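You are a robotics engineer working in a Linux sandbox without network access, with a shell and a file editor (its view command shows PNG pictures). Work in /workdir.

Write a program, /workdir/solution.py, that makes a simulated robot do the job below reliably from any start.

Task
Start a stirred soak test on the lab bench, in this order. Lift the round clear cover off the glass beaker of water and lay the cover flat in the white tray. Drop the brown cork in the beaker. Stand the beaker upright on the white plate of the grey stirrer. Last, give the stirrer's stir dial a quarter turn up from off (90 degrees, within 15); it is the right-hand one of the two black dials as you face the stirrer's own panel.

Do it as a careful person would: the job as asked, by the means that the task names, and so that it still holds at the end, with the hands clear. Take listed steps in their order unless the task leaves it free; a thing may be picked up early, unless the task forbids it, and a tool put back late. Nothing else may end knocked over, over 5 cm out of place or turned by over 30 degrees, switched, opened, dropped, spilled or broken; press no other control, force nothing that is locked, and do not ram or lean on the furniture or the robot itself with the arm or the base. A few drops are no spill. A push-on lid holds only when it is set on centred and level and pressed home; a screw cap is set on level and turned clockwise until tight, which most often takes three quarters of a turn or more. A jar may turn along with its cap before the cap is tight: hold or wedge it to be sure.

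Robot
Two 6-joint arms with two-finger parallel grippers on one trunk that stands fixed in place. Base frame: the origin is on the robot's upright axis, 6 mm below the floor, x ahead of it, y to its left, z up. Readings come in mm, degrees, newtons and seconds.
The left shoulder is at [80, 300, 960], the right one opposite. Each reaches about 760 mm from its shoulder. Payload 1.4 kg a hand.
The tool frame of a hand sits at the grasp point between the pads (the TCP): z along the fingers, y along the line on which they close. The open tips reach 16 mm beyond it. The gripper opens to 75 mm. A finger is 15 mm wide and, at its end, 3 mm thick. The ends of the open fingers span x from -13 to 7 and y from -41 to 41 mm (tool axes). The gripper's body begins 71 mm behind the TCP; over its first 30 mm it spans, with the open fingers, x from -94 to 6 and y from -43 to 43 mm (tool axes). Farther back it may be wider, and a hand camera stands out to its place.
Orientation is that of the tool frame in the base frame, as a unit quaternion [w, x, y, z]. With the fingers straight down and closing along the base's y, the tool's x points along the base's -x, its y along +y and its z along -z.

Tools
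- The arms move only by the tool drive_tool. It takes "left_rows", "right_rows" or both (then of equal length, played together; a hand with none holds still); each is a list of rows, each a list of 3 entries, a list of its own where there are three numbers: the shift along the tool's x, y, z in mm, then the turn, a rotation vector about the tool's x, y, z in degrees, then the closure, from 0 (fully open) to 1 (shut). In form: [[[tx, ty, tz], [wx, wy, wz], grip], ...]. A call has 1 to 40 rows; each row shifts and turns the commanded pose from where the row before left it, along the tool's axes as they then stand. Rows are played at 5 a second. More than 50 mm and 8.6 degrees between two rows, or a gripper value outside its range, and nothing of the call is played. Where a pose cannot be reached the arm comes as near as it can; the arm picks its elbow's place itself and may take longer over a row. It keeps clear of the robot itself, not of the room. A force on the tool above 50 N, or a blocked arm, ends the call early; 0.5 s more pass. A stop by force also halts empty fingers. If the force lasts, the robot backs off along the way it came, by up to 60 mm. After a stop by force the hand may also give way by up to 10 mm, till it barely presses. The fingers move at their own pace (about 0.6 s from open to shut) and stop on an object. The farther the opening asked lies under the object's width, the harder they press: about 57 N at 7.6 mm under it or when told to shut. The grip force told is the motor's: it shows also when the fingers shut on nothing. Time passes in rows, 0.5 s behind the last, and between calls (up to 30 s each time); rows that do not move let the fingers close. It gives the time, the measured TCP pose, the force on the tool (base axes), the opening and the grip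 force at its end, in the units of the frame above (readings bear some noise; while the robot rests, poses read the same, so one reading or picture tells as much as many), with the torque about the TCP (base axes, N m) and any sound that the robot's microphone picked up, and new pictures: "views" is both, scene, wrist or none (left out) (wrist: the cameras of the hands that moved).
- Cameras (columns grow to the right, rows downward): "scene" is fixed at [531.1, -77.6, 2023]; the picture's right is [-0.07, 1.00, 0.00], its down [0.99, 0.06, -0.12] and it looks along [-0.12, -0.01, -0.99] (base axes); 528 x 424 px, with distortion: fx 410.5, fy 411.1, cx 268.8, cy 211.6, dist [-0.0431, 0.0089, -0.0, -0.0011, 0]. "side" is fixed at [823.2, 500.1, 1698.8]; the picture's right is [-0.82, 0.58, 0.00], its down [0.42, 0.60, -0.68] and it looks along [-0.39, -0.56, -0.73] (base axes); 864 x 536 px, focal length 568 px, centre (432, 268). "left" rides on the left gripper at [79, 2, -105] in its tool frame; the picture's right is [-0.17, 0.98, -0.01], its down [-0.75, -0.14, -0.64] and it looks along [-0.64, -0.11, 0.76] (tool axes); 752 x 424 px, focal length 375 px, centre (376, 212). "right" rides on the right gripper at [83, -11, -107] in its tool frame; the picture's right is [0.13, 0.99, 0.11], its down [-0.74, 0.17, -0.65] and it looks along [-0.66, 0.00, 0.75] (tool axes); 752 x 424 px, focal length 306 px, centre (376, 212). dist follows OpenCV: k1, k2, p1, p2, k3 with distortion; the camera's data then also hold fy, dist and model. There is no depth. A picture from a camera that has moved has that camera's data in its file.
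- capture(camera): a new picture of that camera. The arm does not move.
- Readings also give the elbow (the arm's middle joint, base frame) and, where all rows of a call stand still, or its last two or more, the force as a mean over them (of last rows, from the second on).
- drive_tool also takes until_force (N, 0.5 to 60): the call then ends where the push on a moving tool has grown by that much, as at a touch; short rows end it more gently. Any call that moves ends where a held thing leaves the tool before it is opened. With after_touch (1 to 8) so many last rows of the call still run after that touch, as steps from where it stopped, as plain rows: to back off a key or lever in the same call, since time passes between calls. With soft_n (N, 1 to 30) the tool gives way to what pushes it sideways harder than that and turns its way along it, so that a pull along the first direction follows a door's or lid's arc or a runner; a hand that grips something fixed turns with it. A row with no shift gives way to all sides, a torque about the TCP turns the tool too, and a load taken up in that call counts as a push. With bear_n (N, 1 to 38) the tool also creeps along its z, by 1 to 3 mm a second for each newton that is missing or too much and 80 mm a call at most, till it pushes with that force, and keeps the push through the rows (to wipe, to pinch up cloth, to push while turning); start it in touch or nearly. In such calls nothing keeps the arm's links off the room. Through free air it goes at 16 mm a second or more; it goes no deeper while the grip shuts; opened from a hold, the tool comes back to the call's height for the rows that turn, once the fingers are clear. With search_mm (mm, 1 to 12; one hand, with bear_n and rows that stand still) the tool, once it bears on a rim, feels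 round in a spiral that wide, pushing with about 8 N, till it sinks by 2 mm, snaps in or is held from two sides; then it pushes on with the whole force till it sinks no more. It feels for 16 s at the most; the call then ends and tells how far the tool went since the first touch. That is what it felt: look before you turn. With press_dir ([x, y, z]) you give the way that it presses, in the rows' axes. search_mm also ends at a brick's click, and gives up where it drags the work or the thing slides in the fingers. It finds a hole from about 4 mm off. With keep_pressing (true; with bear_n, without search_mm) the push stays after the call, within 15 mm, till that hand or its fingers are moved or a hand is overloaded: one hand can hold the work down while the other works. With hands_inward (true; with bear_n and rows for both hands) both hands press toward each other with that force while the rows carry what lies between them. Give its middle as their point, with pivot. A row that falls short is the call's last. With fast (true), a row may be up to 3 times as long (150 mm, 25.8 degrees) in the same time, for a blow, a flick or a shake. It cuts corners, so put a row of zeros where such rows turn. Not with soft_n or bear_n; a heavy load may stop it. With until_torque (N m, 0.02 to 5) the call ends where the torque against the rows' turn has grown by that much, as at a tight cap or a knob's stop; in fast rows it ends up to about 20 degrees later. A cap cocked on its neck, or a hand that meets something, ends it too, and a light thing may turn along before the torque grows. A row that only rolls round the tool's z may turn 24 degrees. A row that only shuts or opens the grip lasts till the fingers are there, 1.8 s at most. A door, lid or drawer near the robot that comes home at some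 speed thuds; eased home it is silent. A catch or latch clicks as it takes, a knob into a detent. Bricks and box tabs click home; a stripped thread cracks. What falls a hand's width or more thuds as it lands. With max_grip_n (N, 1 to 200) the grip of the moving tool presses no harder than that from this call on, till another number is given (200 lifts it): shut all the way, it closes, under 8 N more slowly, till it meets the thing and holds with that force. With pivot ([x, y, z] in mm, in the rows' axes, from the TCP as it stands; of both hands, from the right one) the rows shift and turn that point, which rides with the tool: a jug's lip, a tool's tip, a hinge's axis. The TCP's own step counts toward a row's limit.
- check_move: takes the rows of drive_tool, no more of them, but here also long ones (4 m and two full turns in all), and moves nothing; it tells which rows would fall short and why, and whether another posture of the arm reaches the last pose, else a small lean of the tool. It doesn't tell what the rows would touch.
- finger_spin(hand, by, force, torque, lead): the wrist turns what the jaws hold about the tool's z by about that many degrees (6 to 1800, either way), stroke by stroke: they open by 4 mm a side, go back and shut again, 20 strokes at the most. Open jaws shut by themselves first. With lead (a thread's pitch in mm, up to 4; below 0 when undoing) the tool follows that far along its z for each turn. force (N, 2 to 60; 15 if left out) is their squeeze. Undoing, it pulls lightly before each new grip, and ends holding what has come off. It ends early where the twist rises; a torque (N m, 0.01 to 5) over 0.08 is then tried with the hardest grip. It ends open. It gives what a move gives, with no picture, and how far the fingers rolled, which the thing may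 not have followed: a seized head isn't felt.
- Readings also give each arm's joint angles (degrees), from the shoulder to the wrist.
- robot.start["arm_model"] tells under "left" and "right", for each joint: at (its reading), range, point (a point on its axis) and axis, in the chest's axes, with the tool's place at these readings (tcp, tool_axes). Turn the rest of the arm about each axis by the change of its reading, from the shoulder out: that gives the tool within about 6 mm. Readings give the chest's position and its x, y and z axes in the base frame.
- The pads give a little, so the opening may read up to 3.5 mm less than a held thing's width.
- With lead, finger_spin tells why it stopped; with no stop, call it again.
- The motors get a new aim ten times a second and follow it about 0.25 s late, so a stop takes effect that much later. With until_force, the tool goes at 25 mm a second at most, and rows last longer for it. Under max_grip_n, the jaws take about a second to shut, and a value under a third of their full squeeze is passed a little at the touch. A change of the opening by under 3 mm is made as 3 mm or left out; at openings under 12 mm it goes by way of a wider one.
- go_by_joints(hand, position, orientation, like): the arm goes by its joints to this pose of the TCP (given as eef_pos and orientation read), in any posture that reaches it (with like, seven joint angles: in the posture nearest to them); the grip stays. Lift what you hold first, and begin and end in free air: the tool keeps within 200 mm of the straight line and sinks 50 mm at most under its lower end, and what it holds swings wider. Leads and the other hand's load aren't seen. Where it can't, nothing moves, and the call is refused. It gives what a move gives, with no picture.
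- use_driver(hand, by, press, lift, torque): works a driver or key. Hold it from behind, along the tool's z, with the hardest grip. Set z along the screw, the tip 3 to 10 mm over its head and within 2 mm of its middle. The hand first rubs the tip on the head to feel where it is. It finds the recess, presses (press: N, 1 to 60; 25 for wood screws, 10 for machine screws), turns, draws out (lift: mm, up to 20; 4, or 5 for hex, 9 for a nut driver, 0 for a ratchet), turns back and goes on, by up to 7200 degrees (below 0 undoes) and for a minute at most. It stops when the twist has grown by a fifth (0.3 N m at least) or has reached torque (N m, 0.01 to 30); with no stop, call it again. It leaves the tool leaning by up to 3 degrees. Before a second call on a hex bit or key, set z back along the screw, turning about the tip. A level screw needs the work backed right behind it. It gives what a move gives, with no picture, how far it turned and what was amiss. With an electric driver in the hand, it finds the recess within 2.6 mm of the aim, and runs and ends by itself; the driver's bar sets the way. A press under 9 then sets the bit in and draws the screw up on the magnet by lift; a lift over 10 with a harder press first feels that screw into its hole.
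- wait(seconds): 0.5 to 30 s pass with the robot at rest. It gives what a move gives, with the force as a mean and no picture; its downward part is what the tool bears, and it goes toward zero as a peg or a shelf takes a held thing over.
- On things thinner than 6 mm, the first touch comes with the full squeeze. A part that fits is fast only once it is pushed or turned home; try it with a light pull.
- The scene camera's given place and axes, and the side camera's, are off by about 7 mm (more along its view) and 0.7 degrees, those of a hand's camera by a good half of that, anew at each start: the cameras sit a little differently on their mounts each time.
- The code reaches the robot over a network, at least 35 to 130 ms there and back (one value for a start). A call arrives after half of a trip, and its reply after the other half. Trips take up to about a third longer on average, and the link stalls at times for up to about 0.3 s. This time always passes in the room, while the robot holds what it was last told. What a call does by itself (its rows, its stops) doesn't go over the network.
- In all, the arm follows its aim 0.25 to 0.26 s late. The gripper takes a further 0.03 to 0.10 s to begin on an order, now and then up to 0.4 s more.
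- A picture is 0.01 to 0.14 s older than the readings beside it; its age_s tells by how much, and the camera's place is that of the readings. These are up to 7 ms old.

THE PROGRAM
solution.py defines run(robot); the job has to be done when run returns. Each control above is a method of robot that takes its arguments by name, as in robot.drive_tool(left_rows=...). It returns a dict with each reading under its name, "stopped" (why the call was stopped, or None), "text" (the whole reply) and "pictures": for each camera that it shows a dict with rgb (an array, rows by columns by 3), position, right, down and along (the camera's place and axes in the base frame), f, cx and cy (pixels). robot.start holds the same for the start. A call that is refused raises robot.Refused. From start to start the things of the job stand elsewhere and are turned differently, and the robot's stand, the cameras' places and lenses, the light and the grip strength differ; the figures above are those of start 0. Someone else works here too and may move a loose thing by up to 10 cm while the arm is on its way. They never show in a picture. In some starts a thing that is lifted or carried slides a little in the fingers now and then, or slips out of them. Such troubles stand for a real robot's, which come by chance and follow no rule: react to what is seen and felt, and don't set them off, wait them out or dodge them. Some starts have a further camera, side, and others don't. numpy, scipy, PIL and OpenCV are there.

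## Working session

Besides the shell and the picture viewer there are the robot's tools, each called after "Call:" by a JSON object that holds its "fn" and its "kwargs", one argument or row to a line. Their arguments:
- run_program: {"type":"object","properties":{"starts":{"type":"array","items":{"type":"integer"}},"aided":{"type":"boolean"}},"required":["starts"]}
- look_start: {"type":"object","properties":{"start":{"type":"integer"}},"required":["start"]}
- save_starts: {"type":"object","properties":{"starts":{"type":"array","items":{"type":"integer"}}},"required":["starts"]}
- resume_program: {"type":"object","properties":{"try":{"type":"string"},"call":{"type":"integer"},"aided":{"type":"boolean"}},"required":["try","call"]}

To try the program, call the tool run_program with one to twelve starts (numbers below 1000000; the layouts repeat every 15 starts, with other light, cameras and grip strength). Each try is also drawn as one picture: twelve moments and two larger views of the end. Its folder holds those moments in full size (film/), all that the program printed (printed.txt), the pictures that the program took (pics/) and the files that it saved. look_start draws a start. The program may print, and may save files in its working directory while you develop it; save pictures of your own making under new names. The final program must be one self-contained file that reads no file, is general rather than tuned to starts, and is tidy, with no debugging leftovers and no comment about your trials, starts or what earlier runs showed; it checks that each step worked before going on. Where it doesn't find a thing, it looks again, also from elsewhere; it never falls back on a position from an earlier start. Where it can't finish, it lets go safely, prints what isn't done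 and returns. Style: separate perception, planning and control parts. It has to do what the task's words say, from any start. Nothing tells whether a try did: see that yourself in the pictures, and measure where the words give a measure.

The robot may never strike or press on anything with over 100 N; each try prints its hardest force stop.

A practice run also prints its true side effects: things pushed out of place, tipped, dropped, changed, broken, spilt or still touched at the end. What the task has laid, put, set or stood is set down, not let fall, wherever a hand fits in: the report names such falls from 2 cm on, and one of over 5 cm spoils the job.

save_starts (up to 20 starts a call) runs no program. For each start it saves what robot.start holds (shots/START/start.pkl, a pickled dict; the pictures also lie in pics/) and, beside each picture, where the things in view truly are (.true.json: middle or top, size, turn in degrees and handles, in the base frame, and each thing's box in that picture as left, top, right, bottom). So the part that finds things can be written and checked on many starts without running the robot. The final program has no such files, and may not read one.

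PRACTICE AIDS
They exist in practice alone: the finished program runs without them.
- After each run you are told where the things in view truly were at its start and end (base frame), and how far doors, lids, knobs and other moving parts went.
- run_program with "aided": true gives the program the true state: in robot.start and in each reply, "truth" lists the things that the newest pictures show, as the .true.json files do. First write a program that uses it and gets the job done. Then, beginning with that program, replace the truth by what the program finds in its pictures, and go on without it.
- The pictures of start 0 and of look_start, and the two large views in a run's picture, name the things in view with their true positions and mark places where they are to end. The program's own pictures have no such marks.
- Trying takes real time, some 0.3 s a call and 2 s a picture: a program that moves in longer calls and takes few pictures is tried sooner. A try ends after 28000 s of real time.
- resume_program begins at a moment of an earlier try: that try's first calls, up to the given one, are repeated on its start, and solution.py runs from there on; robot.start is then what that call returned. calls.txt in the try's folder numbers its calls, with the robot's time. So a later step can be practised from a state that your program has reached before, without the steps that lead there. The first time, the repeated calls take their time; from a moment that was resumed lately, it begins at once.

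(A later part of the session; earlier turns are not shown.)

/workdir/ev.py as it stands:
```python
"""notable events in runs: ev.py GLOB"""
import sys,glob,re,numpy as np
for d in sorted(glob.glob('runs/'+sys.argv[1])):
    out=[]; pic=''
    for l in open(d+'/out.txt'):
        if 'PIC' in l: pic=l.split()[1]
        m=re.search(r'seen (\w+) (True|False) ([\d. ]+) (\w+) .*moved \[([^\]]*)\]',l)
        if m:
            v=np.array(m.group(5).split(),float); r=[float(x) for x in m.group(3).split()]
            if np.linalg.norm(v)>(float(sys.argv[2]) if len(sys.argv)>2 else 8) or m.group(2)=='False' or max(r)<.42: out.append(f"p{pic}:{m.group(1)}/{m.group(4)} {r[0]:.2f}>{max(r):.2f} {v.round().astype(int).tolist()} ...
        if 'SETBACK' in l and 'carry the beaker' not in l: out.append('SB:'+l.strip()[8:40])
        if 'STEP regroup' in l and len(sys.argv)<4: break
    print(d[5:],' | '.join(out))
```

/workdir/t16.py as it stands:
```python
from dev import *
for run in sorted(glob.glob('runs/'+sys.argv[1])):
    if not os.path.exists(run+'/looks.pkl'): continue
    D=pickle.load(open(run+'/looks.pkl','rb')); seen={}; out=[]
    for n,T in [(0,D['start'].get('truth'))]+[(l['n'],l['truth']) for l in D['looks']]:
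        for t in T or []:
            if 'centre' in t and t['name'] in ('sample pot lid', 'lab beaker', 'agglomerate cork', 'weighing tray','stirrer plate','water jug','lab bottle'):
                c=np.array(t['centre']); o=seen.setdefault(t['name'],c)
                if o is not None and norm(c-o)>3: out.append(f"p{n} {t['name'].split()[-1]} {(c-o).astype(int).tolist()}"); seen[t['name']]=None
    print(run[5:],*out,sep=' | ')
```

```bash
cd /workdir; python3 ev.py '013*' 8 all; for d in runs/013*; do echo $d $(grep INJECT $d/out.txt | sed -E 's/ +/ /g; s/INJECT//; s/ 0\. \]/]/'); done; python3 t16.py '013*'
```

```text
013_start46 
013_start47 
013_start48 
013_start51 p31:beaker/bench 0.23>0.23 [0,0,0] | p31:beaker/bench 0.23>0.23 [43,-170,0]
013_start53 SB:no hand has the reach and the ro | SB:no hand has the reach and the ro
013_start55 p23:beaker/bench 0.51>0.64 [6,-8,0]
runs/013_start46 beaker [-49.9 39.] tray [83.5 3.4] cork [-67.4 -19.5] beaker [-98.1 17.7] beaker [-74.7 23.2]
runs/013_start47 beaker [-85.3 5.6] tray [ 70.1 -40.5] cork [-53.9 -33.2] beaker [-85.4 -49.7] beaker [-86. -40.1]
runs/013_start48 beaker [-52.6 -54.7] tray [ 60.7 -54.9] cork [ 7.3 60.4] beaker [-31.4 35.] beaker [ 70.5 -28.7]
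runs/013_start51 beaker [ 44.7 -86.9] tray [37.8 19.6] cork [40.3 15.] beaker [-34.7 40.2] beaker [-76. 16.9]
runs/013_start53 beaker [-50.7 -13.8] tray [18.6 59.8] cork [12.6 60.] beaker [-43. 9. 0.] beaker [ 15.8 -69.5]
runs/013_start55 beaker [-30. -34.9] tray [-1.8 45.6] cork [-78.1 12.4] beaker [46.3 25.7] beaker [35.7 24.4]
013_start46 | p10 lid [0, 0, 32] | p21 cork [-44, 6, 69] | p32 beaker [-1, 0, 4]
013_start47 | p10 lid [0, -1, 36] | p20 cork [-23, -6, 84] | p32 beaker [-1, 2, 8]
013_start48 | p10 lid [-1, 3, 41] | p19 cork [-45, 29, 45] | p32 beaker [1, -1, 7]
013_start51 | p10 lid [-2, 0, 44] | p20 cork [-43, 7, 73] | p35 beaker [-1, -3, 6]
013_start53 | p12 lid [0, 0, 40] | p21 cork [-52, 37, 61] | p33 beaker [-3, 1, 5]
013_start55 | p10 lid [-1, -1, 32] | p20 cork [-29, 0, 79] | p35 beaker [-1, 1, 7]
```

```bash
cd /workdir && for d in runs/013*; do echo "== $d"; grep -A40 INJECT $d/out.txt | grep -E 'INJECT|seen (beaker|tray|cork) (True|False).* bench' | sed -E 's/ +/ /g; s/ tilt [0-9.]+//; s/ in tool.*//; s/bench \[[^]]*\]//; s/seen [a-z]+ //; s/True //; s/\[ /[/g; s/\.[0-9]*([] ])/\1/g; s/( 0)+ +moved//; s/moved//; s/ -?[01] ?\]/]/' | tr -d '\n' | sed 's/INJECT/\n/g' | cut -c1-110; echo; done; sed -n '/PIC 30/,/STEP regroup/p' runs/013_start51/out.txt | sed -E 's/ +/ /g; s/(anchors( [0-9.]+)*) \[.*/\1/' | cut -c1-140 | head -30
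```

```text
== runs/013_start46
 
 beaker [-49 39]   [50 -39] [0 -0] [-0 0] [0 0] 
 tray [83 3]   [-80 -4] [0 0] 
 cork [-67 -19]   [67 19] [0 -3] [0 2] [0 -0] 
 beaker [-98 17]   [101 -17] [-0 -0] [-0 0] 
 beaker [-74 23]   [76 -23] [-1 0] [0 0]

== runs/013_start47
 
 beaker [-85 5]   [85 -5] [0 -0] [-3 2] [0 -0] 
 tray [70 -40]   [-69 40] [0 -0] 
 cork [-53 -33]   [54 33] [-0 -0] [-0 -0] 
 beaker [-85 -49]   [91 48] [-0 1] [-0 -0] 
 beaker [-86 -40] [0 -0]   [82 40] [0 0] [0 -0]

== runs/013_start48
 
 beaker [-52 -54]   [52 55] [0 1] [-0 0] [-0 -0] 
 tray [60 -54]   [-55 64] [-2 -5] 
 cork [7 60]   [-7 -58] [-0 -0] [-0 0] 
 beaker [-31 35]   [31 -36] [-0 0] [-0 0] 
 beaker [70 -28]   [-84 104]   [14 -76] [0 -0]

== runs/013_start51
 
 beaker [44 -86]   [-46 87] [0 0] [-0 0] [0 -0] 
 tray [37 19]   [-37 -20] [-0 0] 
 cork [40 15]   [-40 -14] [0 0] [1 -2] 
 beaker [-34 40]   [35 -40] [0 -0] 
 beaker [-76 16]   [35 153]   [-1 -0] [165 175 147 30]

== runs/013_start53
 
 beaker [-50 -13]   [50 14] [-0 -0] [-0 -0] [0 -0] 
 tray [18 59]   [-26 -62] [-0 -1] 
 cork [12 60]   [-11 -59] [-0 -0] [-0 0] 
 beaker [-43 9]   [43 -9] [-0 0] [-0 0] 
 beaker [15 -69]   [-14 70] [0 -0]   [-0 0]

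== runs/013_start55
 
 beaker [-30 -34]   [29 34] [0 0] [0 0] [-0 0] 
 tray [-1 45]   [2 -47] [-0 0] 
 cork [-78 12]   [78 -11] [0 -0] [-0 -0] 
 beaker [46 25]   [-43 -24] [5 -8] [-1 4] 
 beaker [35 24]   [-13 -24]   [-19 5]

 PIC 30 left call 91 t 189
 anchors 0.92 0.74
 PIC 31 right call 92 t 189
 anchors 0.94 0.77
 seen stirrer True 0.76 bench [709.4 142. 906.9] tilt 0.0 moved [-0.3 -0. 0. ] dials [0.]
 lead scene [ 641.8 -329.1 906.9] 0.80 0.58 0.49 -> 0.57
 lead left [ 641.4 -329.1 906.8] 0.62 0.79 0.49 -> 0.58
 lead right [ 641. -329. 906.4] 0.58 0.77 0.55 -> 0.58
 lead left [ 606.3 -325.5 906.9] 0.33 0.15 0.19 -> 0.21
 lead left [ 589.1 -274.6 906.9] 0.28 0.08 0.15 -> 0.16
 lead right [ 634. -346.6 906.9] 0.27 0.26 -> 0.24
 seen tray True bench [ 641. -329. 906.4] tilt 0.0 moved [-1.3 -0.2 -0.5] [165. 175.3 147.5 30.3]
 lead scene [649.7 -45.2 906.3] 0.38 0.34 0.14 -> 0.27
 lead left [612. 248.3 906.4] 0.37 0.17 -> 0.24
 lead left [583.9 166.1 906.4] 0.35 0.22 -> 0.25
 lead right [696.3 0.3 906.4] 0.31 0.17 -> 0.21
 lead right [622. 226.9 906.4] 0.29 -> 0.23
 lead right [591.6 229.8 906.4] 0.28 0.20 -> 0.21
 seen beaker False 0.23 0.23 0.14 0.19 0.05 0.13 0.10 0.22 0.18 0.13 0.14 0.19 0.06 0.06 0.07 0.07 0.07 0.06 0.10 0.10 0.17 0.13 0.13 0.11 0
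 lead scene [657. -50.9 906.4] 0.57 0.55 0.41 -> 0.47
 lead scene [659.3 -52.8 906.3] 0.53 0.59 0.51 -> 0.50
 lead left [881.2 624.2 906.4] 0.46 0.15 -> 0.27
 lead scene [ 545.9 -479.9 906.4] 0.40 0.28 -> 0.30
 lead left [ 898.1 -283.2 906.4] 0.31 0.20 -> 0.23
 lead right [ 517.2 -478.2 906.4] 0.31 0.13 -> 0.19
 lead scene [610.4 530.1 906.4] 0.31 0.14 -> 0.20
 lead scene [983.6 344. 906.4] 0.30 0.17 -> 0.21
 seen beaker True 0.23 0.23 0.14 0.19 0.17 0.19 0.10 0.14 0.22 0.13 0.14 0.19 0.06 0.06 0.06 0.07 0.07 0.19 0.10 0.10 0.17 0.13 0.13 0.11 0.
 lead scene [ 647.3 -328. 910.5] 0.58 0.39 0.38 -> 0.42
 lead left [ 648.8 -329. 910.6] 0.50 0.52 0.46 -> 0.46
```

```bash
cd /workdir && for s in 48 51 55 47; do echo == $s; tac runs/013_start$s/out.txt | sed '/INJECT/q' | tac | sed '/seen beaker/q' | grep -v 'anchors\|PLAN\|GRIP' | sed -E 's/ +/ /g; s/ F \[.*//; s/( 0\.[0-9]+){8,}//' | cut -c1-120; done
```

```text
== 48
 INJECT beaker [ 70.5 -28.7 0. ]
 r n8 at [ 486.6 -500. 1106.4] miss [-0.6 0. 3.6]
 PIC 25 right call 70 t 143
 PIC 26 scene call 71 t 143
 lead right [ 558.6 -533.5 954.7] 0.18 0.08 -> 0.12
 lead right [ 564.6 -515.6 954.7] 0.42 0.22 -> 0.29
 lead right [ 473.8 -429.3 954.7] 0.77 -> 0.62
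 lead right [ 449.3 -500.3 954.6] 0.72 -> 0.57
 lead right [ 442.7 -470.4 954.7] 0.66 -> 0.53
 lead scene [ 489.2 -506.1 954.7] 0.45 -> 0.36
 lead scene [ 487.7 -489.7 954.7] 0.38 -> 0.30
 lead right [ 727.4 -535.1 954.7] 0.30 0.02 -> 0.14
 lead right [ 665.2 -514.3 954.7] 0.28 0.27 -> 0.24
 seen beaker True bench [ 473.8 -429.3 954.7] tilt 0.0 moved [-84.6 104.7 0. ] in tool [155.6 58. 17. ] dia 74.8
== 51
 INJECT beaker [-76. 16.9 0. ]
 l n20 at [ 521.3 5.2 1036.3] miss [ 0.2 1.1 -4.8]
 PIC 27 left call 83 t 175
 PIC 28 scene call 84 t 175
 lead left [582.1 -35.1 906.8] 0.28 0.11 -> 0.17
 lead left [630.6 -45.4 906.9] 0.48 0.11 -> 0.26
 lead left [705.4 -90.9 906.9] 0.62 0.07 -> 0.31
 lead left [617.5 118.1 906.9] 0.60 -> 0.48
 lead scene [659.5 -50.3 906.9] 0.56 -> 0.45
 lead left [611.9 99.9 906.9] 0.51 -> 0.41
 lead scene [660.5 -53.6 906.9] 0.50 -> 0.40
 lead left [ 681.1 -162.9 906.9] 0.42 0.09 -> 0.23
 lead scene [650.4 -39.8 906.9] 0.41 -> 0.33
 lead left [ 659.8 -137.3 906.9] 0.34 0.11 -> 0.20
 seen beaker True bench [617.5 118.1 906.9] tilt 0.0 moved [ 35.2 153.3 0. ] in tool [118.7 146.1 57.7] dia 72.5
== 55
 INJECT beaker [35.7 24.4 0. ]
 l n12 at [607.2 19.9 981.4] miss [-0.8 2.2 -8.9]
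 PIC 28 left call 77 t 174
 PIC 29 scene call 78 t 174
 lead left [675.1 37.9 852.4] 0.30 0.27 -> 0.25
 lead left [661.3 13.2 852.5] 0.66 -> 0.53
 lead left [591.7 -5.8 852.2] 0.66 -> 0.52
 lead left [637.4 -86.2 852.5] 0.64 0.02 -> 0.30
 lead left [ 698.3 -102.2 852.5] 0.61 0.10 -> 0.32
 lead scene [640.5 15. 852.4] 0.59 -> 0.47
 lead scene [670.9 31. 852.4] 0.39 -> 0.31
 lead scene [526.6 108.8 852.4] 0.39 -> 0.31
 lead scene [696.4 47.9 852.4] 0.38 -> 0.30
 lead scene [670.7 -43.3 852.4] 0.33 -> 0.26
 seen beaker True bench [661.3 13.2 852.5] tilt 0.0 moved [-13.9 -24.7 0.1] in tool [104.3 -22.8 90. ] dia 67.3
== 47
 INJECT beaker [-86. -40.1 0. ]
 l n7 at [499.3 110.7 964.8] miss [-1. -2.1 1.4]
 PIC 26 left call 73 t 156
 seen beaker True 0.58 0.61 0.59 bench [564.3 85.5 833.1] tilt 0.0 moved [ 0.2 -0.8 0.2] in tool [ 96. 3.2 113.3] dia 64
```

```bash
cd /workdir && ./mk.sh final && wc -l solution.py src/*.py && cat mk.sh && cat src/g_job.py
```

```text
1809 lines
  1808 solution.py
   219 src/a_geom.py
   260 src/b_fit.py
   334 src/c_world.py
   276 src/d_find.py
   307 src/e_plan.py
   137 src/f_control.py
   267 src/g_job.py
    69 src/kin.py
    21 src/x1.py
    38 src/x2.py
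    13 src/x3.py
    44 src/xarm.py
    81 src/z_debug.py
  3874 total
#!/bin/bash
# ./mk.sh -> dev build, ./mk.sh final -> clean build
cd /workdir; python3 - "$1" <<'P'
import glob,sys
parts=[open(f).read().strip('\n') for f in sorted(glob.glob('src/[a-h]_*.py'))]
if sys.argv[1]!='final': parts.append(open('src/z_debug.py').read().strip('\n'))
if sys.argv[1].endswith('.py'): parts.append(open(sys.argv[1]).read())
src='\n\n\n'.join(parts)+'\n'; compile(src,'solution.py','exec'); open('solution.py','w').write(src); print(len(src.split('\n')),'lines')
P
# ======================================================================================================
# The job's steps
# ======================================================================================================

DIAL_GOAL, DIAL_TOLERANCE = 90.0, 8.0
ATTEMPTS = 6
LEAST_HOLD = 1.5  # fingers shut closer than this are empty
HOLDERS = {"tray": ("bench",), "beaker": ("bench", "plate"), "cover": ("beaker", "tray", "bench", "plate"),
           "cork": ("bench", "tray", "plate")}
LOOKOUTS = [[-80, -200, 0], [-100, 200, 0], [-200, 0, 0], [-80, -420, 0]]  # in the stirrer's frame


class Job:
    """Each step looks where its things are, acts, and looks again; it raises a Setback if it didn't work."""

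    def __init__(self, robot):
        self.world = World(robot.start)
        self.eyes = Eyes(robot, self.world)
        self.arms = {hand: Arm(robot, self.world, hand) for hand in HANDS}
        self.lined_up, self.troubles = set(), (Setback, robot.Refused)

    def take_arm(self, hand):
        """An arm to work with, its errors measured and the other one out of the way."""
        arm = self.arms[hand]
        for other in self.arms.values():
            if other is not arm:
                other.park()
        if hand not in self.lined_up:
            arm.travel(plan_vantage(self.world, self.world.pose("stirrer")([-80, 0, 80]), [hand]).stops[0])
            if not self.eyes.follow(self.eyes.view(hand), "stirrer"):
                raise Setback(f"the {hand} camera doesn't see the stirrer")
            self.lined_up.add(hand)
        return arm

    def overview(self, point=None):
        """Views from the fixed cameras and the hands, one of which first goes to look at a point if one is given."""
        hands = [hand for hand in HANDS if not self.world.load(hand)]
        if point is not None:
            plan = plan_vantage(self.world, point, hands)
            arm, hands = self.take_arm(plan.hand), [plan.hand]
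            arm.travel(plan.stops[0])
            arm.grip(FULL_OPENING)
        return [self.eyes.view(source) for source in self.eyes.fixed + hands]

    def locate(self, name, holders, views):
        """Find a thing in some views, best near its last place; failing that, look closely there and along the bench."""
        world, eyes = self.world, self.eyes
        last = [world.pose(name).p] if name in world.holder else []
        if any(eyes.find(views, name, holders, place, LIKELY) for place in last) or eyes.find(views, name, holders):
            return
        for place in last + list(world.pose("stirrer")(LOOKOUTS)):
            with suppress(Setback):
                views = self.overview(place)
                if eyes.find(views, name, holders) or eyes.find(views, name, holders, place, LIKELY):
                    return
        raise Setback(f"the {name} is nowhere to be seen")

    def look(self, arm, name=None):
        """Update the hand's load and a thing from the hand's camera."""
        view, load = self.eyes.view(arm.hand), self.world.load(arm.hand)
        if load:
            self.eyes.follow(view, load)
            if arm.opening < LEAST_HOLD:
                raise Setback(f"the {load} has left the fingers")
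        if name not in (None, "stirrer") and not self.eyes.follow(view, name):
            raise Setback(f"the {name} isn't where it was")

    def approach(self, name, planner, opening=None):
        """Take a hand through a plan's stops, planning anew if the thing or the hand's load has moved.

        Returns the arm, and the plan's poses as they lie after the last look.
        """
        world = self.world
        for _ in range(8):
            plan = planner(world)
            fresh = plan.hand not in self.lined_up
            arm = self.take_arm(plan.hand)
            if fresh:
                continue
            if opening:
                arm.grip(opening)
            target, hold, poses = world.pose(name), world.hold(arm.hand), plan.stops + plan.poses
            for index, move in enumerate([arm.travel, arm.slide][:len(plan.stops)]):
                move(poses[index])
                self.look(arm, name)
                shift, slip = world.pose(name) @ target.inverse(), hold @ world.hold(arm.hand).inverse()
                poses = [shift @ pose @ slip for pose in plan.stops + plan.poses]
                change = plan.poses[0].inverse() @ poses[len(plan.stops)]
                if norm(change.p) > 12 or norm(spin_of(change.R)) > 6:
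                    break
            else:
                return arm, poses[len(plan.stops):]
        raise Setback(f"the {name} doesn't stay put")

    def survey(self):
        world, eyes = self.world, self.eyes
        for arm in self.arms.values():
            arm.rise()
        views = [eyes.view(camera) for camera in eyes.fixed]
        for name in ("stirrer", "edge"):
            if not any(eyes.find([view], name) for view in views):
                raise Setback(f"the {name} is nowhere to be seen")
        views = self.overview()
        world.holder["cover"] = "beaker"
        world.belief.set("cover", np.zeros(6), [1, 1, 0, 0, 0, 0])
        for name in ("beaker", "tray", "cork"):
            self.locate(name, ["bench"], views)
        world.belief.loosen("tray", [5, 5, 1, 10, 10, 0])
        world.clutter = clutter_map(world, views[0])

    def uncover(self):
        world = self.world
        if world.holder["cover"] == "tray":
            return
        if world.holder["cover"] not in HANDS:
            arm, (pinch, lifted) = self.approach("beaker", plan_pinch, PINCH_OPENING)
            arm.creep(pinch, [3.0, 2.0, 1.0])
            arm.take("cover", LEAST_HOLD)
            arm.slide(lifted)
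            self.look(arm, "beaker")
        arm, (touch, lowered, away) = self.approach("tray", plan_lay)
        arm.slide(touch + 10 * UP)
        arm.settle(touch, 3.0)
        arm.grip(LAY_OPENING)
        world.put("cover", "tray", world.middle("tray"), 8.0)
        arm.slide(lowered, stride=5)
        arm.slide(away, stride=5)
        self.look(arm, "cover")

    def drop_cork(self):
        world = self.world
        if world.holder["cork"] not in HANDS:
            arm, (grasp, *away) = self.approach("cork", plan_cork_grasp, CORK_OPENING)
            arm.creep(grasp, [2.0, 3.0, 2.0])
            arm.take("cork", CORK_RADIUS)
            arm.slide(*away)
            self.look(arm)
        arm, (release, above, away) = self.approach("beaker", plan_drop)
        arm.slide(above)
        arm.settle(release, 3.0)
        arm.grip(CORK_OPENING)
        del world.holder["cork"]
        arm.slide(above, away)

    def add_cork(self):
        if "cork" in self.world.holder:
            self.drop_cork()
        views = self.overview(self.world.pose("beaker").p)
        if not self.eyes.follow(views[-1], "beaker"):
            raise Setback("the beaker isn't where it was")
        if not cork_is_afloat(views):
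            self.locate("cork", HOLDERS["cork"], views)
            raise Setback("the cork isn't in the beaker")

    def carry_beaker(self, holder, place):
        """Stand the beaker on a holder, at a place that is given in the stirrer's frame."""
        world = self.world
        if world.holder["beaker"] not in HANDS:
            arm, (grasp, *_) = self.approach("beaker", lambda now: plan_beaker_grasp(now, now.pose("stirrer")(place)), FULL_OPENING)
            arm.settle(grasp.advanced(-22), [4.0, 0.7, 4.0])
            arm.creep(grasp, [3.0, 1.0, 1.5])
            self.look(arm, "beaker")
            arm.take("beaker", 2 * BEAKER_RADIUS * world.scale("beaker") - 8)
            for height in (10, 25):
                arm.slide(arm.taken_at + height * UP, stride=4)
                arm.settle(arm.taken_at + height * UP, 5.0)
                self.look(arm)
                if world.seat("beaker").local(arm.tool.p)[2] > -3:
                    self.stand_beaker(arm, "bench", arm.tool + (world.level() - world.pose("beaker").p[2]) * UP)
                    raise Setback("the beaker slid down in the fingers")
        arm, (stand, _) = self.approach("stirrer", lambda now: plan_set_down(now, now.pose("stirrer")(place)))
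        arm.slide(stand + 6 * UP, stride=5)
        self.stand_beaker(arm, holder, stand)

    def stand_beaker(self, arm, holder, pose):
        arm.unload(pose)
        arm.grip(FULL_OPENING)
        self.world.put("beaker", holder, self.world.pose("beaker").p, 3.0)
        arm.slide(arm.tool.advanced(-70), stride=5)
        self.look(arm, "beaker")

    def move_beaker(self):
        world = self.world
        if world.holder["beaker"] == "bench" and not can_carry(world, world.middle("plate")):
            self.carry_beaker("bench", world.pose("stirrer").local(plan_relay(world)))
        if world.holder["beaker"] != "plate":
            self.carry_beaker("plate", world.pose("stirrer").local(world.middle("plate")))

    def turn_dial(self):
        world = self.world
        for _ in range(4):
            arm, (grasp, *swing, away) = self.approach("stirrer", lambda now: plan_dial(now, DIAL_GOAL), DIAL_OPENING)
            planned = world.belief["dial"][0]
            if not self.eyes.read_dial(self.eyes.view(arm.hand)):
                raise Setback("the stir dial isn't where it was")
            if abs(world.belief["dial"][0] - planned) > DIAL_TOLERANCE:
                continue
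            arm.creep(grasp, [1.5, 1.5, 1.0])
            arm.grip(0)
            arm.slide(*swing)
            arm.grip(DIAL_OPENING)
            world.belief.set("dial", [DIAL_GOAL], 20.0)
            arm.slide(away)
            if self.eyes.read_dial(self.eyes.view(arm.hand)) and abs(world.belief["dial"][0] - DIAL_GOAL) < DIAL_TOLERANCE:
                return
        raise Setback("the stir dial doesn't stand at a quarter turn")

    def finish(self):
        for arm in self.arms.values():
            arm.park()

    def regroup(self):
        """After a setback: free the hands, unless they hold something, and find the things again."""
        world = self.world
        for hand, arm in self.arms.items():
            load = world.load(hand)
            if arm.closure == 1:
                arm.grip(0 if load else arm.opening + 15)
            if load and arm.opening < LEAST_HOLD:
                world.put(load, "bench", world.pose(load).p, 0.0)
                if load == "cork":
                    del world.holder[load]
            arm.back_off()
            if not world.load(hand):
                arm.park()
                arm.grip(FULL_OPENING)
        views = self.overview()
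        self.eyes.follow(views[0], "stirrer")
        for name, holders in HOLDERS.items():
            if world.holder.get(name) in holders:
                self.locate(name, holders, views)

    def persist(self, step):
        """Try a step until it works. Tells whether it did."""
        for attempt in range(ATTEMPTS):
            try:
                if attempt and step != self.survey:
                    self.regroup()
                step()
                return True
            except self.troubles as trouble:
                print(f"Setback: {trouble}")
        return False

    def give_up(self):
        """Put what is held back where it was taken, and clear the hands."""
        for hand, arm in self.arms.items():
            with suppress(*self.troubles):
                if self.world.load(hand):
                    arm.travel(arm.taken_at + 40 * UP)
                    arm.unload(arm.taken_at)
                    del self.world.holder[self.world.load(hand)]
                arm.grip(arm.opening + 15)
                arm.back_off()
                arm.park()


def run(robot):
    job = Job(robot)
    steps = {"find the things": job.survey, "lay the cover in the tray": job.uncover, "drop the cork in the beaker": job.add_cork,
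             "stand the beaker on the stirrer": job.move_beaker, "turn the stir dial": job.turn_dial, "clear the hands": job.finish}
    for index, step in enumerate(steps.values()):
        if not job.persist(step):
            job.give_up()
            print("Not done:", ", ".join(list(steps)[index:]))
            return
    print("The soak test is running.")
```

```bash
cd /workdir && cat src/f_control.py
```

```text
# ======================================================================================================
# Control: moving soft, sticky arms to true poses
# ======================================================================================================

class Arm:
    """Drives one arm. Friction makes each joint trail its aim, so the aim is set that far ahead."""

    SLACK = np.array([0.5, 1.2, 0.7, 0.75, 0.75, 0.7])  # how far an aim moves at least before its joint turns back

    def __init__(self, robot, world, hand):
        self.robot, self.world, self.hand, self.kinematics = robot, world, hand, world.kinematics[hand]
        self.aim, self.sense, self.closure = world.angles[hand], np.zeros(6), 0.0
        self.rising, self.falling = self.SLACK / 2, -self.SLACK / 2
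        self.unladen, self.taken_at = None, None

    @property
    def tool(self):
        return self.world.tool(self.hand)

    @property
    def opening(self):
        return self.world.opening[self.hand]

    @property
    def parked(self):
        return norm(self.world.angles[self.hand] - HOME) < 5

    def drive(self, aims):
        """Send the motors through aims, and let them come to rest."""
        poses = [self.kinematics.forward(aim) for aim in [self.aim, *sweep(self.kinematics, [self.aim, *aims], 45, 8), aims[-1]]]
        steps = [a.inverse() @ b for a, b in zip(poses, poses[1:])]
        rows = [[step.p.tolist(), spin_of(step.R).tolist(), self.closure] for step in steps]
        for first in range(0, len(rows), 40):
            reply = self.robot.drive_tool(**{f"{self.hand}_rows": rows[first:first + 40]})
            self.world.read(reply)
            if reply["stopped"] or "out of reach" in reply["text"]:
                self.aim = self.world.angles[self.hand]
                raise Setback(f"the {self.hand} arm stopped short ({reply['stopped'] or 'out of reach'})")
        self.aim = aims[-1]

    def follow(self, postures):
        """Go through postures, and learn how far the joints trail there."""
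        start = self.world.angles[self.hand]
        aims, last, sense = [self.aim], start, np.zeros(6)
        for angles in postures:
            moving = np.abs(angles - last) > 0.02
            last, sense = np.where(moving, angles, last), np.where(moving, np.sign(angles - last), sense)
            aims.append(np.where(moving, angles + np.where(sense > 0, self.rising, self.falling), aims[-1]))
        self.drive(aims[1:])
        end = self.world.angles[self.hand]
        trail, kept = np.clip(self.aim - end, -6, 6), np.exp(-norm(end - start) / 10)
        slack = kept * (self.rising - self.falling) + (1 - kept) * self.SLACK
        far = np.abs(end - start) > np.where(sense == self.sense, 1, 3)
        self.sense = np.where(sense == 0, self.sense, sense)
        self.rising = np.where(sense > 0, trail, np.where(far, trail + slack, self.rising))
        self.falling = np.where(sense < 0, trail, np.where(far, trail - slack, self.falling))

    def travel(self, pose):
        goal = self.world.motor_angles(self.hand, pose)
        if goal is None:
            raise Setback(f"the {self.hand} arm can't reach its goal")
        self.follow(route(self.world, self.hand, goal))

    def slide(self, *poses, stride=10.0):
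        self.follow(line(self.world, self.hand, poses, stride))

    def settle(self, pose, tolerance):
        """Come to a nearby pose within a tolerance along each tool axis. The light wrist joints take up small misses."""
        wrist = np.eye(6)[3:5]
        for _ in range(10):
            miss, angles = self.tool.local(pose.p) / tolerance, self.world.angles[self.hand]
            if np.abs(miss).max() < 1:
                return
            rates = np.transpose([self.tool.local(self.world.tool(self.hand, angles + joint).p) / tolerance for joint in wrist])
            trim = np.linalg.lstsq(rates, miss, rcond=None)[0]
            if norm(trim) < 1.0 and np.abs(miss - rates @ trim).max() < 0.8:
                self.follow([angles + trim @ wrist])
            else:
                self.slide(pose, stride=5.0)
        if np.abs(self.tool.local(pose.p) / tolerance).max() > 3:
            raise Setback(f"the {self.hand} hand didn't get to its place")

    def creep(self, pose, tolerance):
        """Advance along the fingers to a pose in ever shorter moves."""
        for remaining in (12, 4):
            if self.tool.local(pose.p)[2] > remaining + 3:
                self.slide(pose.advanced(-remaining), stride=5.0)
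        self.settle(pose, tolerance)

    def grip(self, opening):
        self.closure = float(np.clip(1 - opening / FULL_OPENING, 0, 1))
        self.drive([self.aim] * 3)

    def take(self, name, least_opening):
        """Shut the fingers on a thing."""
        before, self.unladen = self.opening, (self.rising, self.falling)
        self.grip(0)
        if self.opening < least_opening:
            self.grip(before)
            raise Setback(f"the fingers missed the {name}")
        self.world.take(name, self.hand)
        self.taken_at = self.tool

    def unload(self, pose):
        """Sink to a pose at which the load is borne from below, and stop holding up its weight."""
        self.rising, self.falling = self.unladen
        trail = (self.rising + self.falling) / 2
        self.drive(sweep(self.kinematics, [self.aim, line(self.world, self.hand, [pose + -6 * UP], 50)[-1] + trail], 3, 1))
        self.drive([self.world.angles[self.hand] + trail])

    def rise(self):
        """From the starting posture, straight up and in toward the shoulder, then home."""
        if self.parked:
            return
        tool, base = self.tool, self.kinematics.base
        self.slide(Pose(base * FLAT + 230 * unit(FLAT * (tool.p - base)) + max(tool.p[2], base[2] + 80) * UP, tool.R), stride=25)
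        angles = self.world.angles[self.hand]
        self.follow(sweep(self.kinematics, [angles, np.r_[angles[0], HOME[1:]], HOME]))
        self.zero()

    def zero(self):
        """Rows only ever shift the aim, and a stop leaves it uncertain, so give it outright."""
        pose, like = self.kinematics.forward(self.aim), np.zeros(7)
        like[self.kinematics.used] = self.aim
        orientation = np.roll(Rotation.from_matrix(pose.R).as_quat(), 1)
        self.world.read(self.robot.go_by_joints(hand=self.hand, position=pose.p.tolist(), orientation=orientation.tolist(),
                                                like=like.tolist()))

    def back_off(self):
        if self.tool.p[2] < self.world.level() + TRAVEL_HEIGHT - 30 and not self.parked:
            with suppress(Setback):
                self.slide(*plan_retreat(self.world, self.hand).poses)

    def park(self):
        if not self.parked:
            self.follow(route(self.world, self.hand, HOME))
            self.zero()
```

```bash
cd /workdir && cat src/d_find.py
```

```text
# ======================================================================================================
# Perception: finding things anew, and keeping track of them
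# ======================================================================================================

class TopView(Edges):
    """A view redrawn from straight above, true to scale at one height. region tells which places are of interest."""

    CORNER, EXTENT, CELL = np.array([-100.0, -1000.0]), (460, 800), 2.5

    def __init__(self, view, height, region=lambda places: True):
        rows, columns = np.indices(self.EXTENT[::-1])
        self.places = np.dstack([self.place(np.dstack([columns, rows])), np.full(rows.shape, height)])
        camera = view.camera(view.world.belief)
        self.pixels = view.picture.project(camera, self.places)
        super().__init__(sample(view.picture.rgb, self.pixels))
        self.free = sample(view.free, self.pixels, cv2.BORDER_CONSTANT) * (camera.local(self.places)[..., 2] > 50)
        self.free *= region(self.places)
        if "edge" in view.world.belief:
            self.free *= view.world.pose("edge").local(self.places)[..., 0] > 0

    @classmethod
    def place(cls, cells):
        return cls.CORNER + cls.CELL * np.asarray(cells)

    @classmethod
    def cells(cls, places):
        return (places[..., :2] - cls.CORNER) / cls.CELL

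    def ring_scores(self, ring, tone):
        """How well a convex ring fits round each place of the half-size view, for each quarter of the ring."""
        layers = self.edge_map(tone[0], tone[1] != 0, 3)
        corners = np.vstack([ring, ring[:1]])[:, :2] / (2 * self.CELL)
        lengths = np.r_[0, np.cumsum(np.linalg.norm(np.diff(corners, axis=0), axis=1))]
        marks = (np.arange(32) + 0.5) * lengths[-1] / 32
        spots = np.column_stack([np.interp(marks, lengths, column) for column in corners.T])
        normals = np.diff(corners, axis=0)[np.searchsorted(lengths, marks) - 1] @ [[0, 1], [-1, 0]] * (tone[1] or 1)
        scores = np.zeros((4, *layers.shape[1:]), np.uint16)
        for index, (spot, normal) in enumerate(zip(np.rint(spots).astype(int), normals)):
            layer = layers[round(bearing(normal) * len(layers) / 360) % len(layers)]
            scores[index // 8] += np.roll(layer, -spot[::-1], (0, 1))
        return scores.astype(np.float32)

    def sweep(self, patterns, count):
        """The best places for patterns, each a label and some (ring, tone) pairs, as (place, label)."""
        best = np.zeros((self.EXTENT[1] // 2, self.EXTENT[0] // 2), np.float32)
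        choice = np.zeros(best.shape, int)
        for index, (_, rings) in enumerate(patterns):
            quarters = sum(self.ring_scores(ring, tone) for ring, tone in rings) / len(rings)
            score = (quarters.mean(0) + 0.5 * quarters.min(0)) * self.free[::2, ::2]
            choice[score > best] = index
            best = np.maximum(best, score)
        found = []
        while len(found) < count and best.max() > 0:
            column, row = cv2.minMaxLoc(best)[3]
            found.append((self.place([2 * column + 0.5, 2 * row + 0.5]), patterns[choice[row, column]][0]))
            cv2.circle(best, (column, row), 4, 0, -1)
        return found


def turned(ring, yaw):
    return ring @ spin(UP * yaw).T


def guess_stirrer(world, view, region):
    """The stirrer may be under each pale square, facing either way."""
    height, eye = BENCH_HEIGHT + PLATE_HEIGHT, view.camera(world.belief).p
    patterns = [((yaw, seeming), [(turned(oblong(PLATE_WIDTH, PLATE_WIDTH), yaw) * seeming, PALE)])
                for yaw in range(-90, 0, 5) for seeming in np.geomspace(0.78, 1.3, 11)]
    for place, (yaw, seeming) in TopView(view, height, region).sweep(patterns, 3):
        nearer = eye[2] / (eye[2] + (seeming - 1) * height)  # a larger stirrer stands on a higher bench
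        for quarter in (0, 90):
            yield {"room": [0.0, seeming * nearer], "stirrer": [*(eye[:2] + nearer * (place - eye[:2])), yaw + quarter]}


def guess_edge(world, view, region):
    """The bench's front edge is the first long straight line before the stirrer."""
    top, stirrer = TopView(view, world.level(), region), world.pose("stirrer")
    layers = top.edge_map("light", False, 2)
    gaps, spans = np.arange(160.0, 450.0, 2.5), np.arange(-450.0, 450.0, 10.0)
    yaws = bearing(stirrer.R[:, 0]) + np.arange(-35, 35, 0.5)
    scores = np.zeros((len(yaws), len(gaps)))
    for row, yaw in enumerate(yaws):
        cells = top.cells(stirrer.p - gaps[:, None, None] * heading(yaw) + spans[:, None] * heading(yaw + 90))
        seen = sample(top.free, cells, cv2.BORDER_CONSTANT)
        layer = layers[round(yaw * len(layers) / 360) % len(layers)]
        scores[row] = np.sum(sample(layer, cells / 2 - 0.25) * seen, 1) / (seen.sum(1) + 15)
    row = np.argmax(scores.max(1))
    gap = gaps[np.argmax(scores[row] > 0.65 * scores.max())] + 2
    yield {"edge": [*(stirrer.p - gap * heading(yaws[row]))[:2], yaws[row]]}


def guess_tray(world, view, region):
    """The tray may be where an oblong rim has a shaded wall inside it, and a floor nearly as white as the plate."""
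    height = TRAY_HEIGHT * world.scale()
    sizes = [world.belief["tray"][3:5]] if "tray" in world.belief else [
        (length, width) for length in range(140, 205, 10) for width in range(110, min(length, 160), 10)]
    patterns = [((yaw, length, width), [(turned(ring, yaw), tone) for ring, tone in tray_rim(length, width)[:2]])
                for yaw in range(0, 180, 6) for length, width in sizes]
    top = TopView(view, world.level() + height, region)
    plate = view.picture.project(view.camera(world.belief), world.pose("stirrer")(circle(50, PLATE_HEIGHT)))
    if view.source not in HANDS and view.shows("stirrer", plate).all():
        light = view.picture.channels["light"]
        top.free *= cv2.blur(sample(light, top.pixels), (25, 25)) > 0.82 * np.median(sample(light, plate[None]))
    for place, shape in top.sweep(patterns, 4):
        yield {"tray": [*place, *shape, height]}


def guess_round(world, view, region, name, height, radius, tones):
    """A round thing may be where a level circle shows at this height over its holder."""
    scale = world.scale(name)
    top = TopView(view, world.level(world.holder[name]) + height * scale, region)
    for tone in tones:
        for place, _ in top.sweep([(None, [(circle(radius * scale * share), tone)]) for share in (0.96, 1.0, 1.04)], 3):
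            yield {name: [*place, 0, 0, 0, 0]}


def guess_beaker(world, view, region):
    if "cover" in world.stack("beaker"):
        yield from guess_round(world, view, region, "beaker", BEAKER_HEIGHT, COVER_RADIUS, (YELLOW, PLAIN))
    else:
        yield from guess_round(world, view, region, "beaker", BEAKER_HEIGHT, BEAKER_RADIUS, (PLAIN,))
    yield from guess_round(world, view, region, "beaker", WATER_LEVEL, WATER_RADIUS, (BLUE, PLAIN))


def guess_cover(world, view, region):
    return guess_round(world, view, region, "cover", COVER_THICKNESS, COVER_RADIUS, (YELLOW, PLAIN))


def guess_cork(world, view, region):
    radius, length = CORK_RADIUS * world.scale("cork"), CORK_LENGTH * world.scale("cork")
    patterns = [(yaw, [(turned(oblong(length + 2, 2 * radius + 2), yaw), BROWN)]) for yaw in range(0, 180, 15)]
    top = TopView(view, world.level(world.holder["cork"]) + radius, region)
    top.free *= top.brown
    for place, yaw in top.sweep(patterns, 3):
        yield {"cork": [*place, radius, 0, 0, yaw]}


GUESSES = {"stirrer": guess_stirrer, "edge": guess_edge, "tray": guess_tray,
           "beaker": guess_beaker, "cover": guess_cover, "cork": guess_cork}


def clutter_map(world, view):
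    """For each cell of a top view: how far off the nearest unknown thing on the bench is."""
    top = TopView(view, world.level())
    known = np.any([view.silhouette(world.solids(name), 7) for name in world.things() if name != "edge"], 0)
    open_bench = (top.free > sample(known.astype(np.uint8), top.pixels)) & (world.pose("edge").local(top.places)[..., 0] > 12)
    light, yellow = (np.linalg.norm(top.slopes[channel], axis=2) for channel in ("light", "yellow"))
    marked = cv2.blur((((light > 3) | (yellow > 2.5)) & open_bench).astype(np.float32), (7, 7)) > 0.25
    marked &= cv2.blur(marked.astype(np.float32), (25, 25)) > 0.2
    return cv2.distanceTransform((~marked).astype(np.uint8), cv2.DIST_L2, 3) * top.CELL


# A sighting's rating is the share of the thing's outline that lies on edges.
Sighting = namedtuple("Sighting", "rating belief")
PLAIN_SIGHT, CLEAR, SURE, LIKELY, FAINT = 0.7, 0.55, 0.45, 0.35, 0.25
STRAY = 160.0  # how far from its last place a thing is first looked for


def sighting(view, name, belief, guess):
    belief, outline = fit(view, view.world.stack(name), belief, guess)
    return Sighting(outline.support() * view.world.possible(name, belief), belief)


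def best(sightings):
    return max(sightings, key=lambda seen: seen.rating, default=Sighting(0.0, None))


def nearby(view, name):
    """A thing fitted where it is believed to be, unless it shows much better close by."""
    world, belief = view.world, view.world.belief
    stayed = sighting(view, name, belief, belief)
    if stayed.rating > PLAIN_SIGHT:
        return stayed
    anywhere, *guesses = (belief.shifted().loosen(name, world.freedom(name, distance)) for distance in (60, 6, 20))
    moved = best(sighting(view, name, anywhere, guess) for guess in guesses)
    return moved if moved.rating > max(stayed.rating + 0.1, LIKELY) else stayed


def scan(view, name, near):
    """Sightings of a thing on its holder, near a place or, if there is none, all over a view."""
    world = view.world

    def region(places):
        close = near is None or np.linalg.norm((places - near)[..., :2], axis=-1) < STRAY
        return close & (name not in World.LOOSE or world.bears(world.holder[name], places))

    for values in GUESSES[name](world, view, region):
        guess, belief = world.belief.shifted(), world.belief.shifted()
        for group, numbers in values.items():
            guess.set(group, numbers, SPREADS[group][0])
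            belief.set(group, numbers, SPREADS[group][1])
        yield sighting(view, name, belief, guess)


def borne_out(views, name, origin, seen):
    """A sighting from one view, fitted to and rated by all other views that should show it."""
    belief, ratings = seen.belief, [seen.rating]
    for view in views:
        if view is not origin and view.sees(belief, name):
            again = sighting(view, name, belief, belief)
            ratings.append(again.rating)
            if again.rating > FAINT:
                belief = again.belief
    return Sighting(sum(ratings) / (len(ratings) + 0.25), belief)


def hunt(views, name, near):
    """Of a thing's sightings in any of the views, the one that they bear out best together."""
    leads = {}
    for view, seen in sorted(((view, seen) for view in views for seen in scan(view, name, near)), key=lambda lead: -lead[1].rating):
        if seen.rating > FAINT:
            leads.setdefault((view, *np.rint(view.world.pose(name, seen.belief).p[:2] / 15)), (view, seen))
    return best(borne_out(views, name, *lead) for lead in list(leads.values())[:8])


def brown_in_beaker(view):
    """How much brown shows in the beaker's lower half, as a share of the cork's side view."""
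    world, camera = view.world, view.camera(view.world.belief)
    beaker, scale = world.pose("beaker"), world.scale("beaker")
    lower_half = Solid(circle(WATER_RADIUS), circle(WATER_RADIUS, BEAKER_HEIGHT / 2)).placed(beaker, scale)
    area = np.sum(view.picture.brown[view.silhouette([lower_half])]) * (camera.local(beaker.p)[2] / view.picture.focal[0]) ** 2
    return area / (2 * CORK_RADIUS * CORK_LENGTH * scale ** 2)


def cork_is_afloat(views):
    """Whether the cork shows in the beaker from two sides, if it is seen from as many: from one, it might lie behind."""
    shown = [brown_in_beaker(view) > 0.2 for view in views if view.sees(view.world.belief, "beaker")]
    return any(shown) and sum(shown) >= min(len(shown), 2)


class Eyes:
    """Takes pictures and keeps the world's belief in step with them."""

    def __init__(self, robot, world):
        self.robot, self.world = robot, world
        self.fixed = [camera for camera in ("scene", "side") if camera in robot.start["pictures"]]

    def accept(self, seen, least):
        if seen.rating >= least:
            self.world.belief = seen.belief
        return seen.rating >= least

    def view(self, source):
        """A new picture, lined up by the hand's own fingers and by the stirrer."""
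        world = self.world
        view = View(world, source, self.robot.capture(camera=source)["pictures"][source])
        for name in [source] * (source in HANDS and not world.load(source)) + ["stirrer"] * ("stirrer" in world.holder):
            self.accept(sighting(view, name, world.belief, world.belief), SURE)
        return view

    def follow(self, view, name):
        """Keep track of a thing in a view; the fixed cameras help if it is faint or has moved. Tells whether it was seen."""
        world, place, seen = self.world, self.world.pose(name).p, nearby(view, name)
        if world.holder[name] in HANDS or (seen.rating > CLEAR and norm(world.pose(name, seen.belief).p - place) < 12):
            return self.accept(seen, FAINT)
        views = [view] + [self.view(camera) for camera in self.fixed if camera != view.source]
        stayed = borne_out(views, name, view, sighting(view, name, world.belief, world.belief))
        moved = best([borne_out(views, name, view, nearby(view, name)), hunt(views, name, place)])
        return self.accept(moved, max(stayed.rating + 0.1, LIKELY)) or self.accept(stayed, FAINT)

    def find(self, views, name, holders=("bench",), near=None, least=SURE):
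        """Look in some views for a thing on any of these holders. Tells whether it was found."""
        world, before, found = self.world, dict(self.world.holder), {}
        for holder in holders:
            world.holder[name] = holder
            found[holder] = hunt(views, name, near)
        world.holder[name] = max(found, key=lambda holder: found[holder].rating)
        if self.accept(found[world.holder[name]], least):
            return True
        world.holder = before
        return False

    def read_dial(self, view):
        """Fit the stir dial's bar and pointer at any angle. Tells whether they were seen."""
        guesses = [self.world.belief.shifted().set("dial", [angle], 10.0) for angle in range(0, 181, 20)]
        return self.accept(best(sighting(view, "dial", guess, guess) for guess in guesses), FAINT)
```

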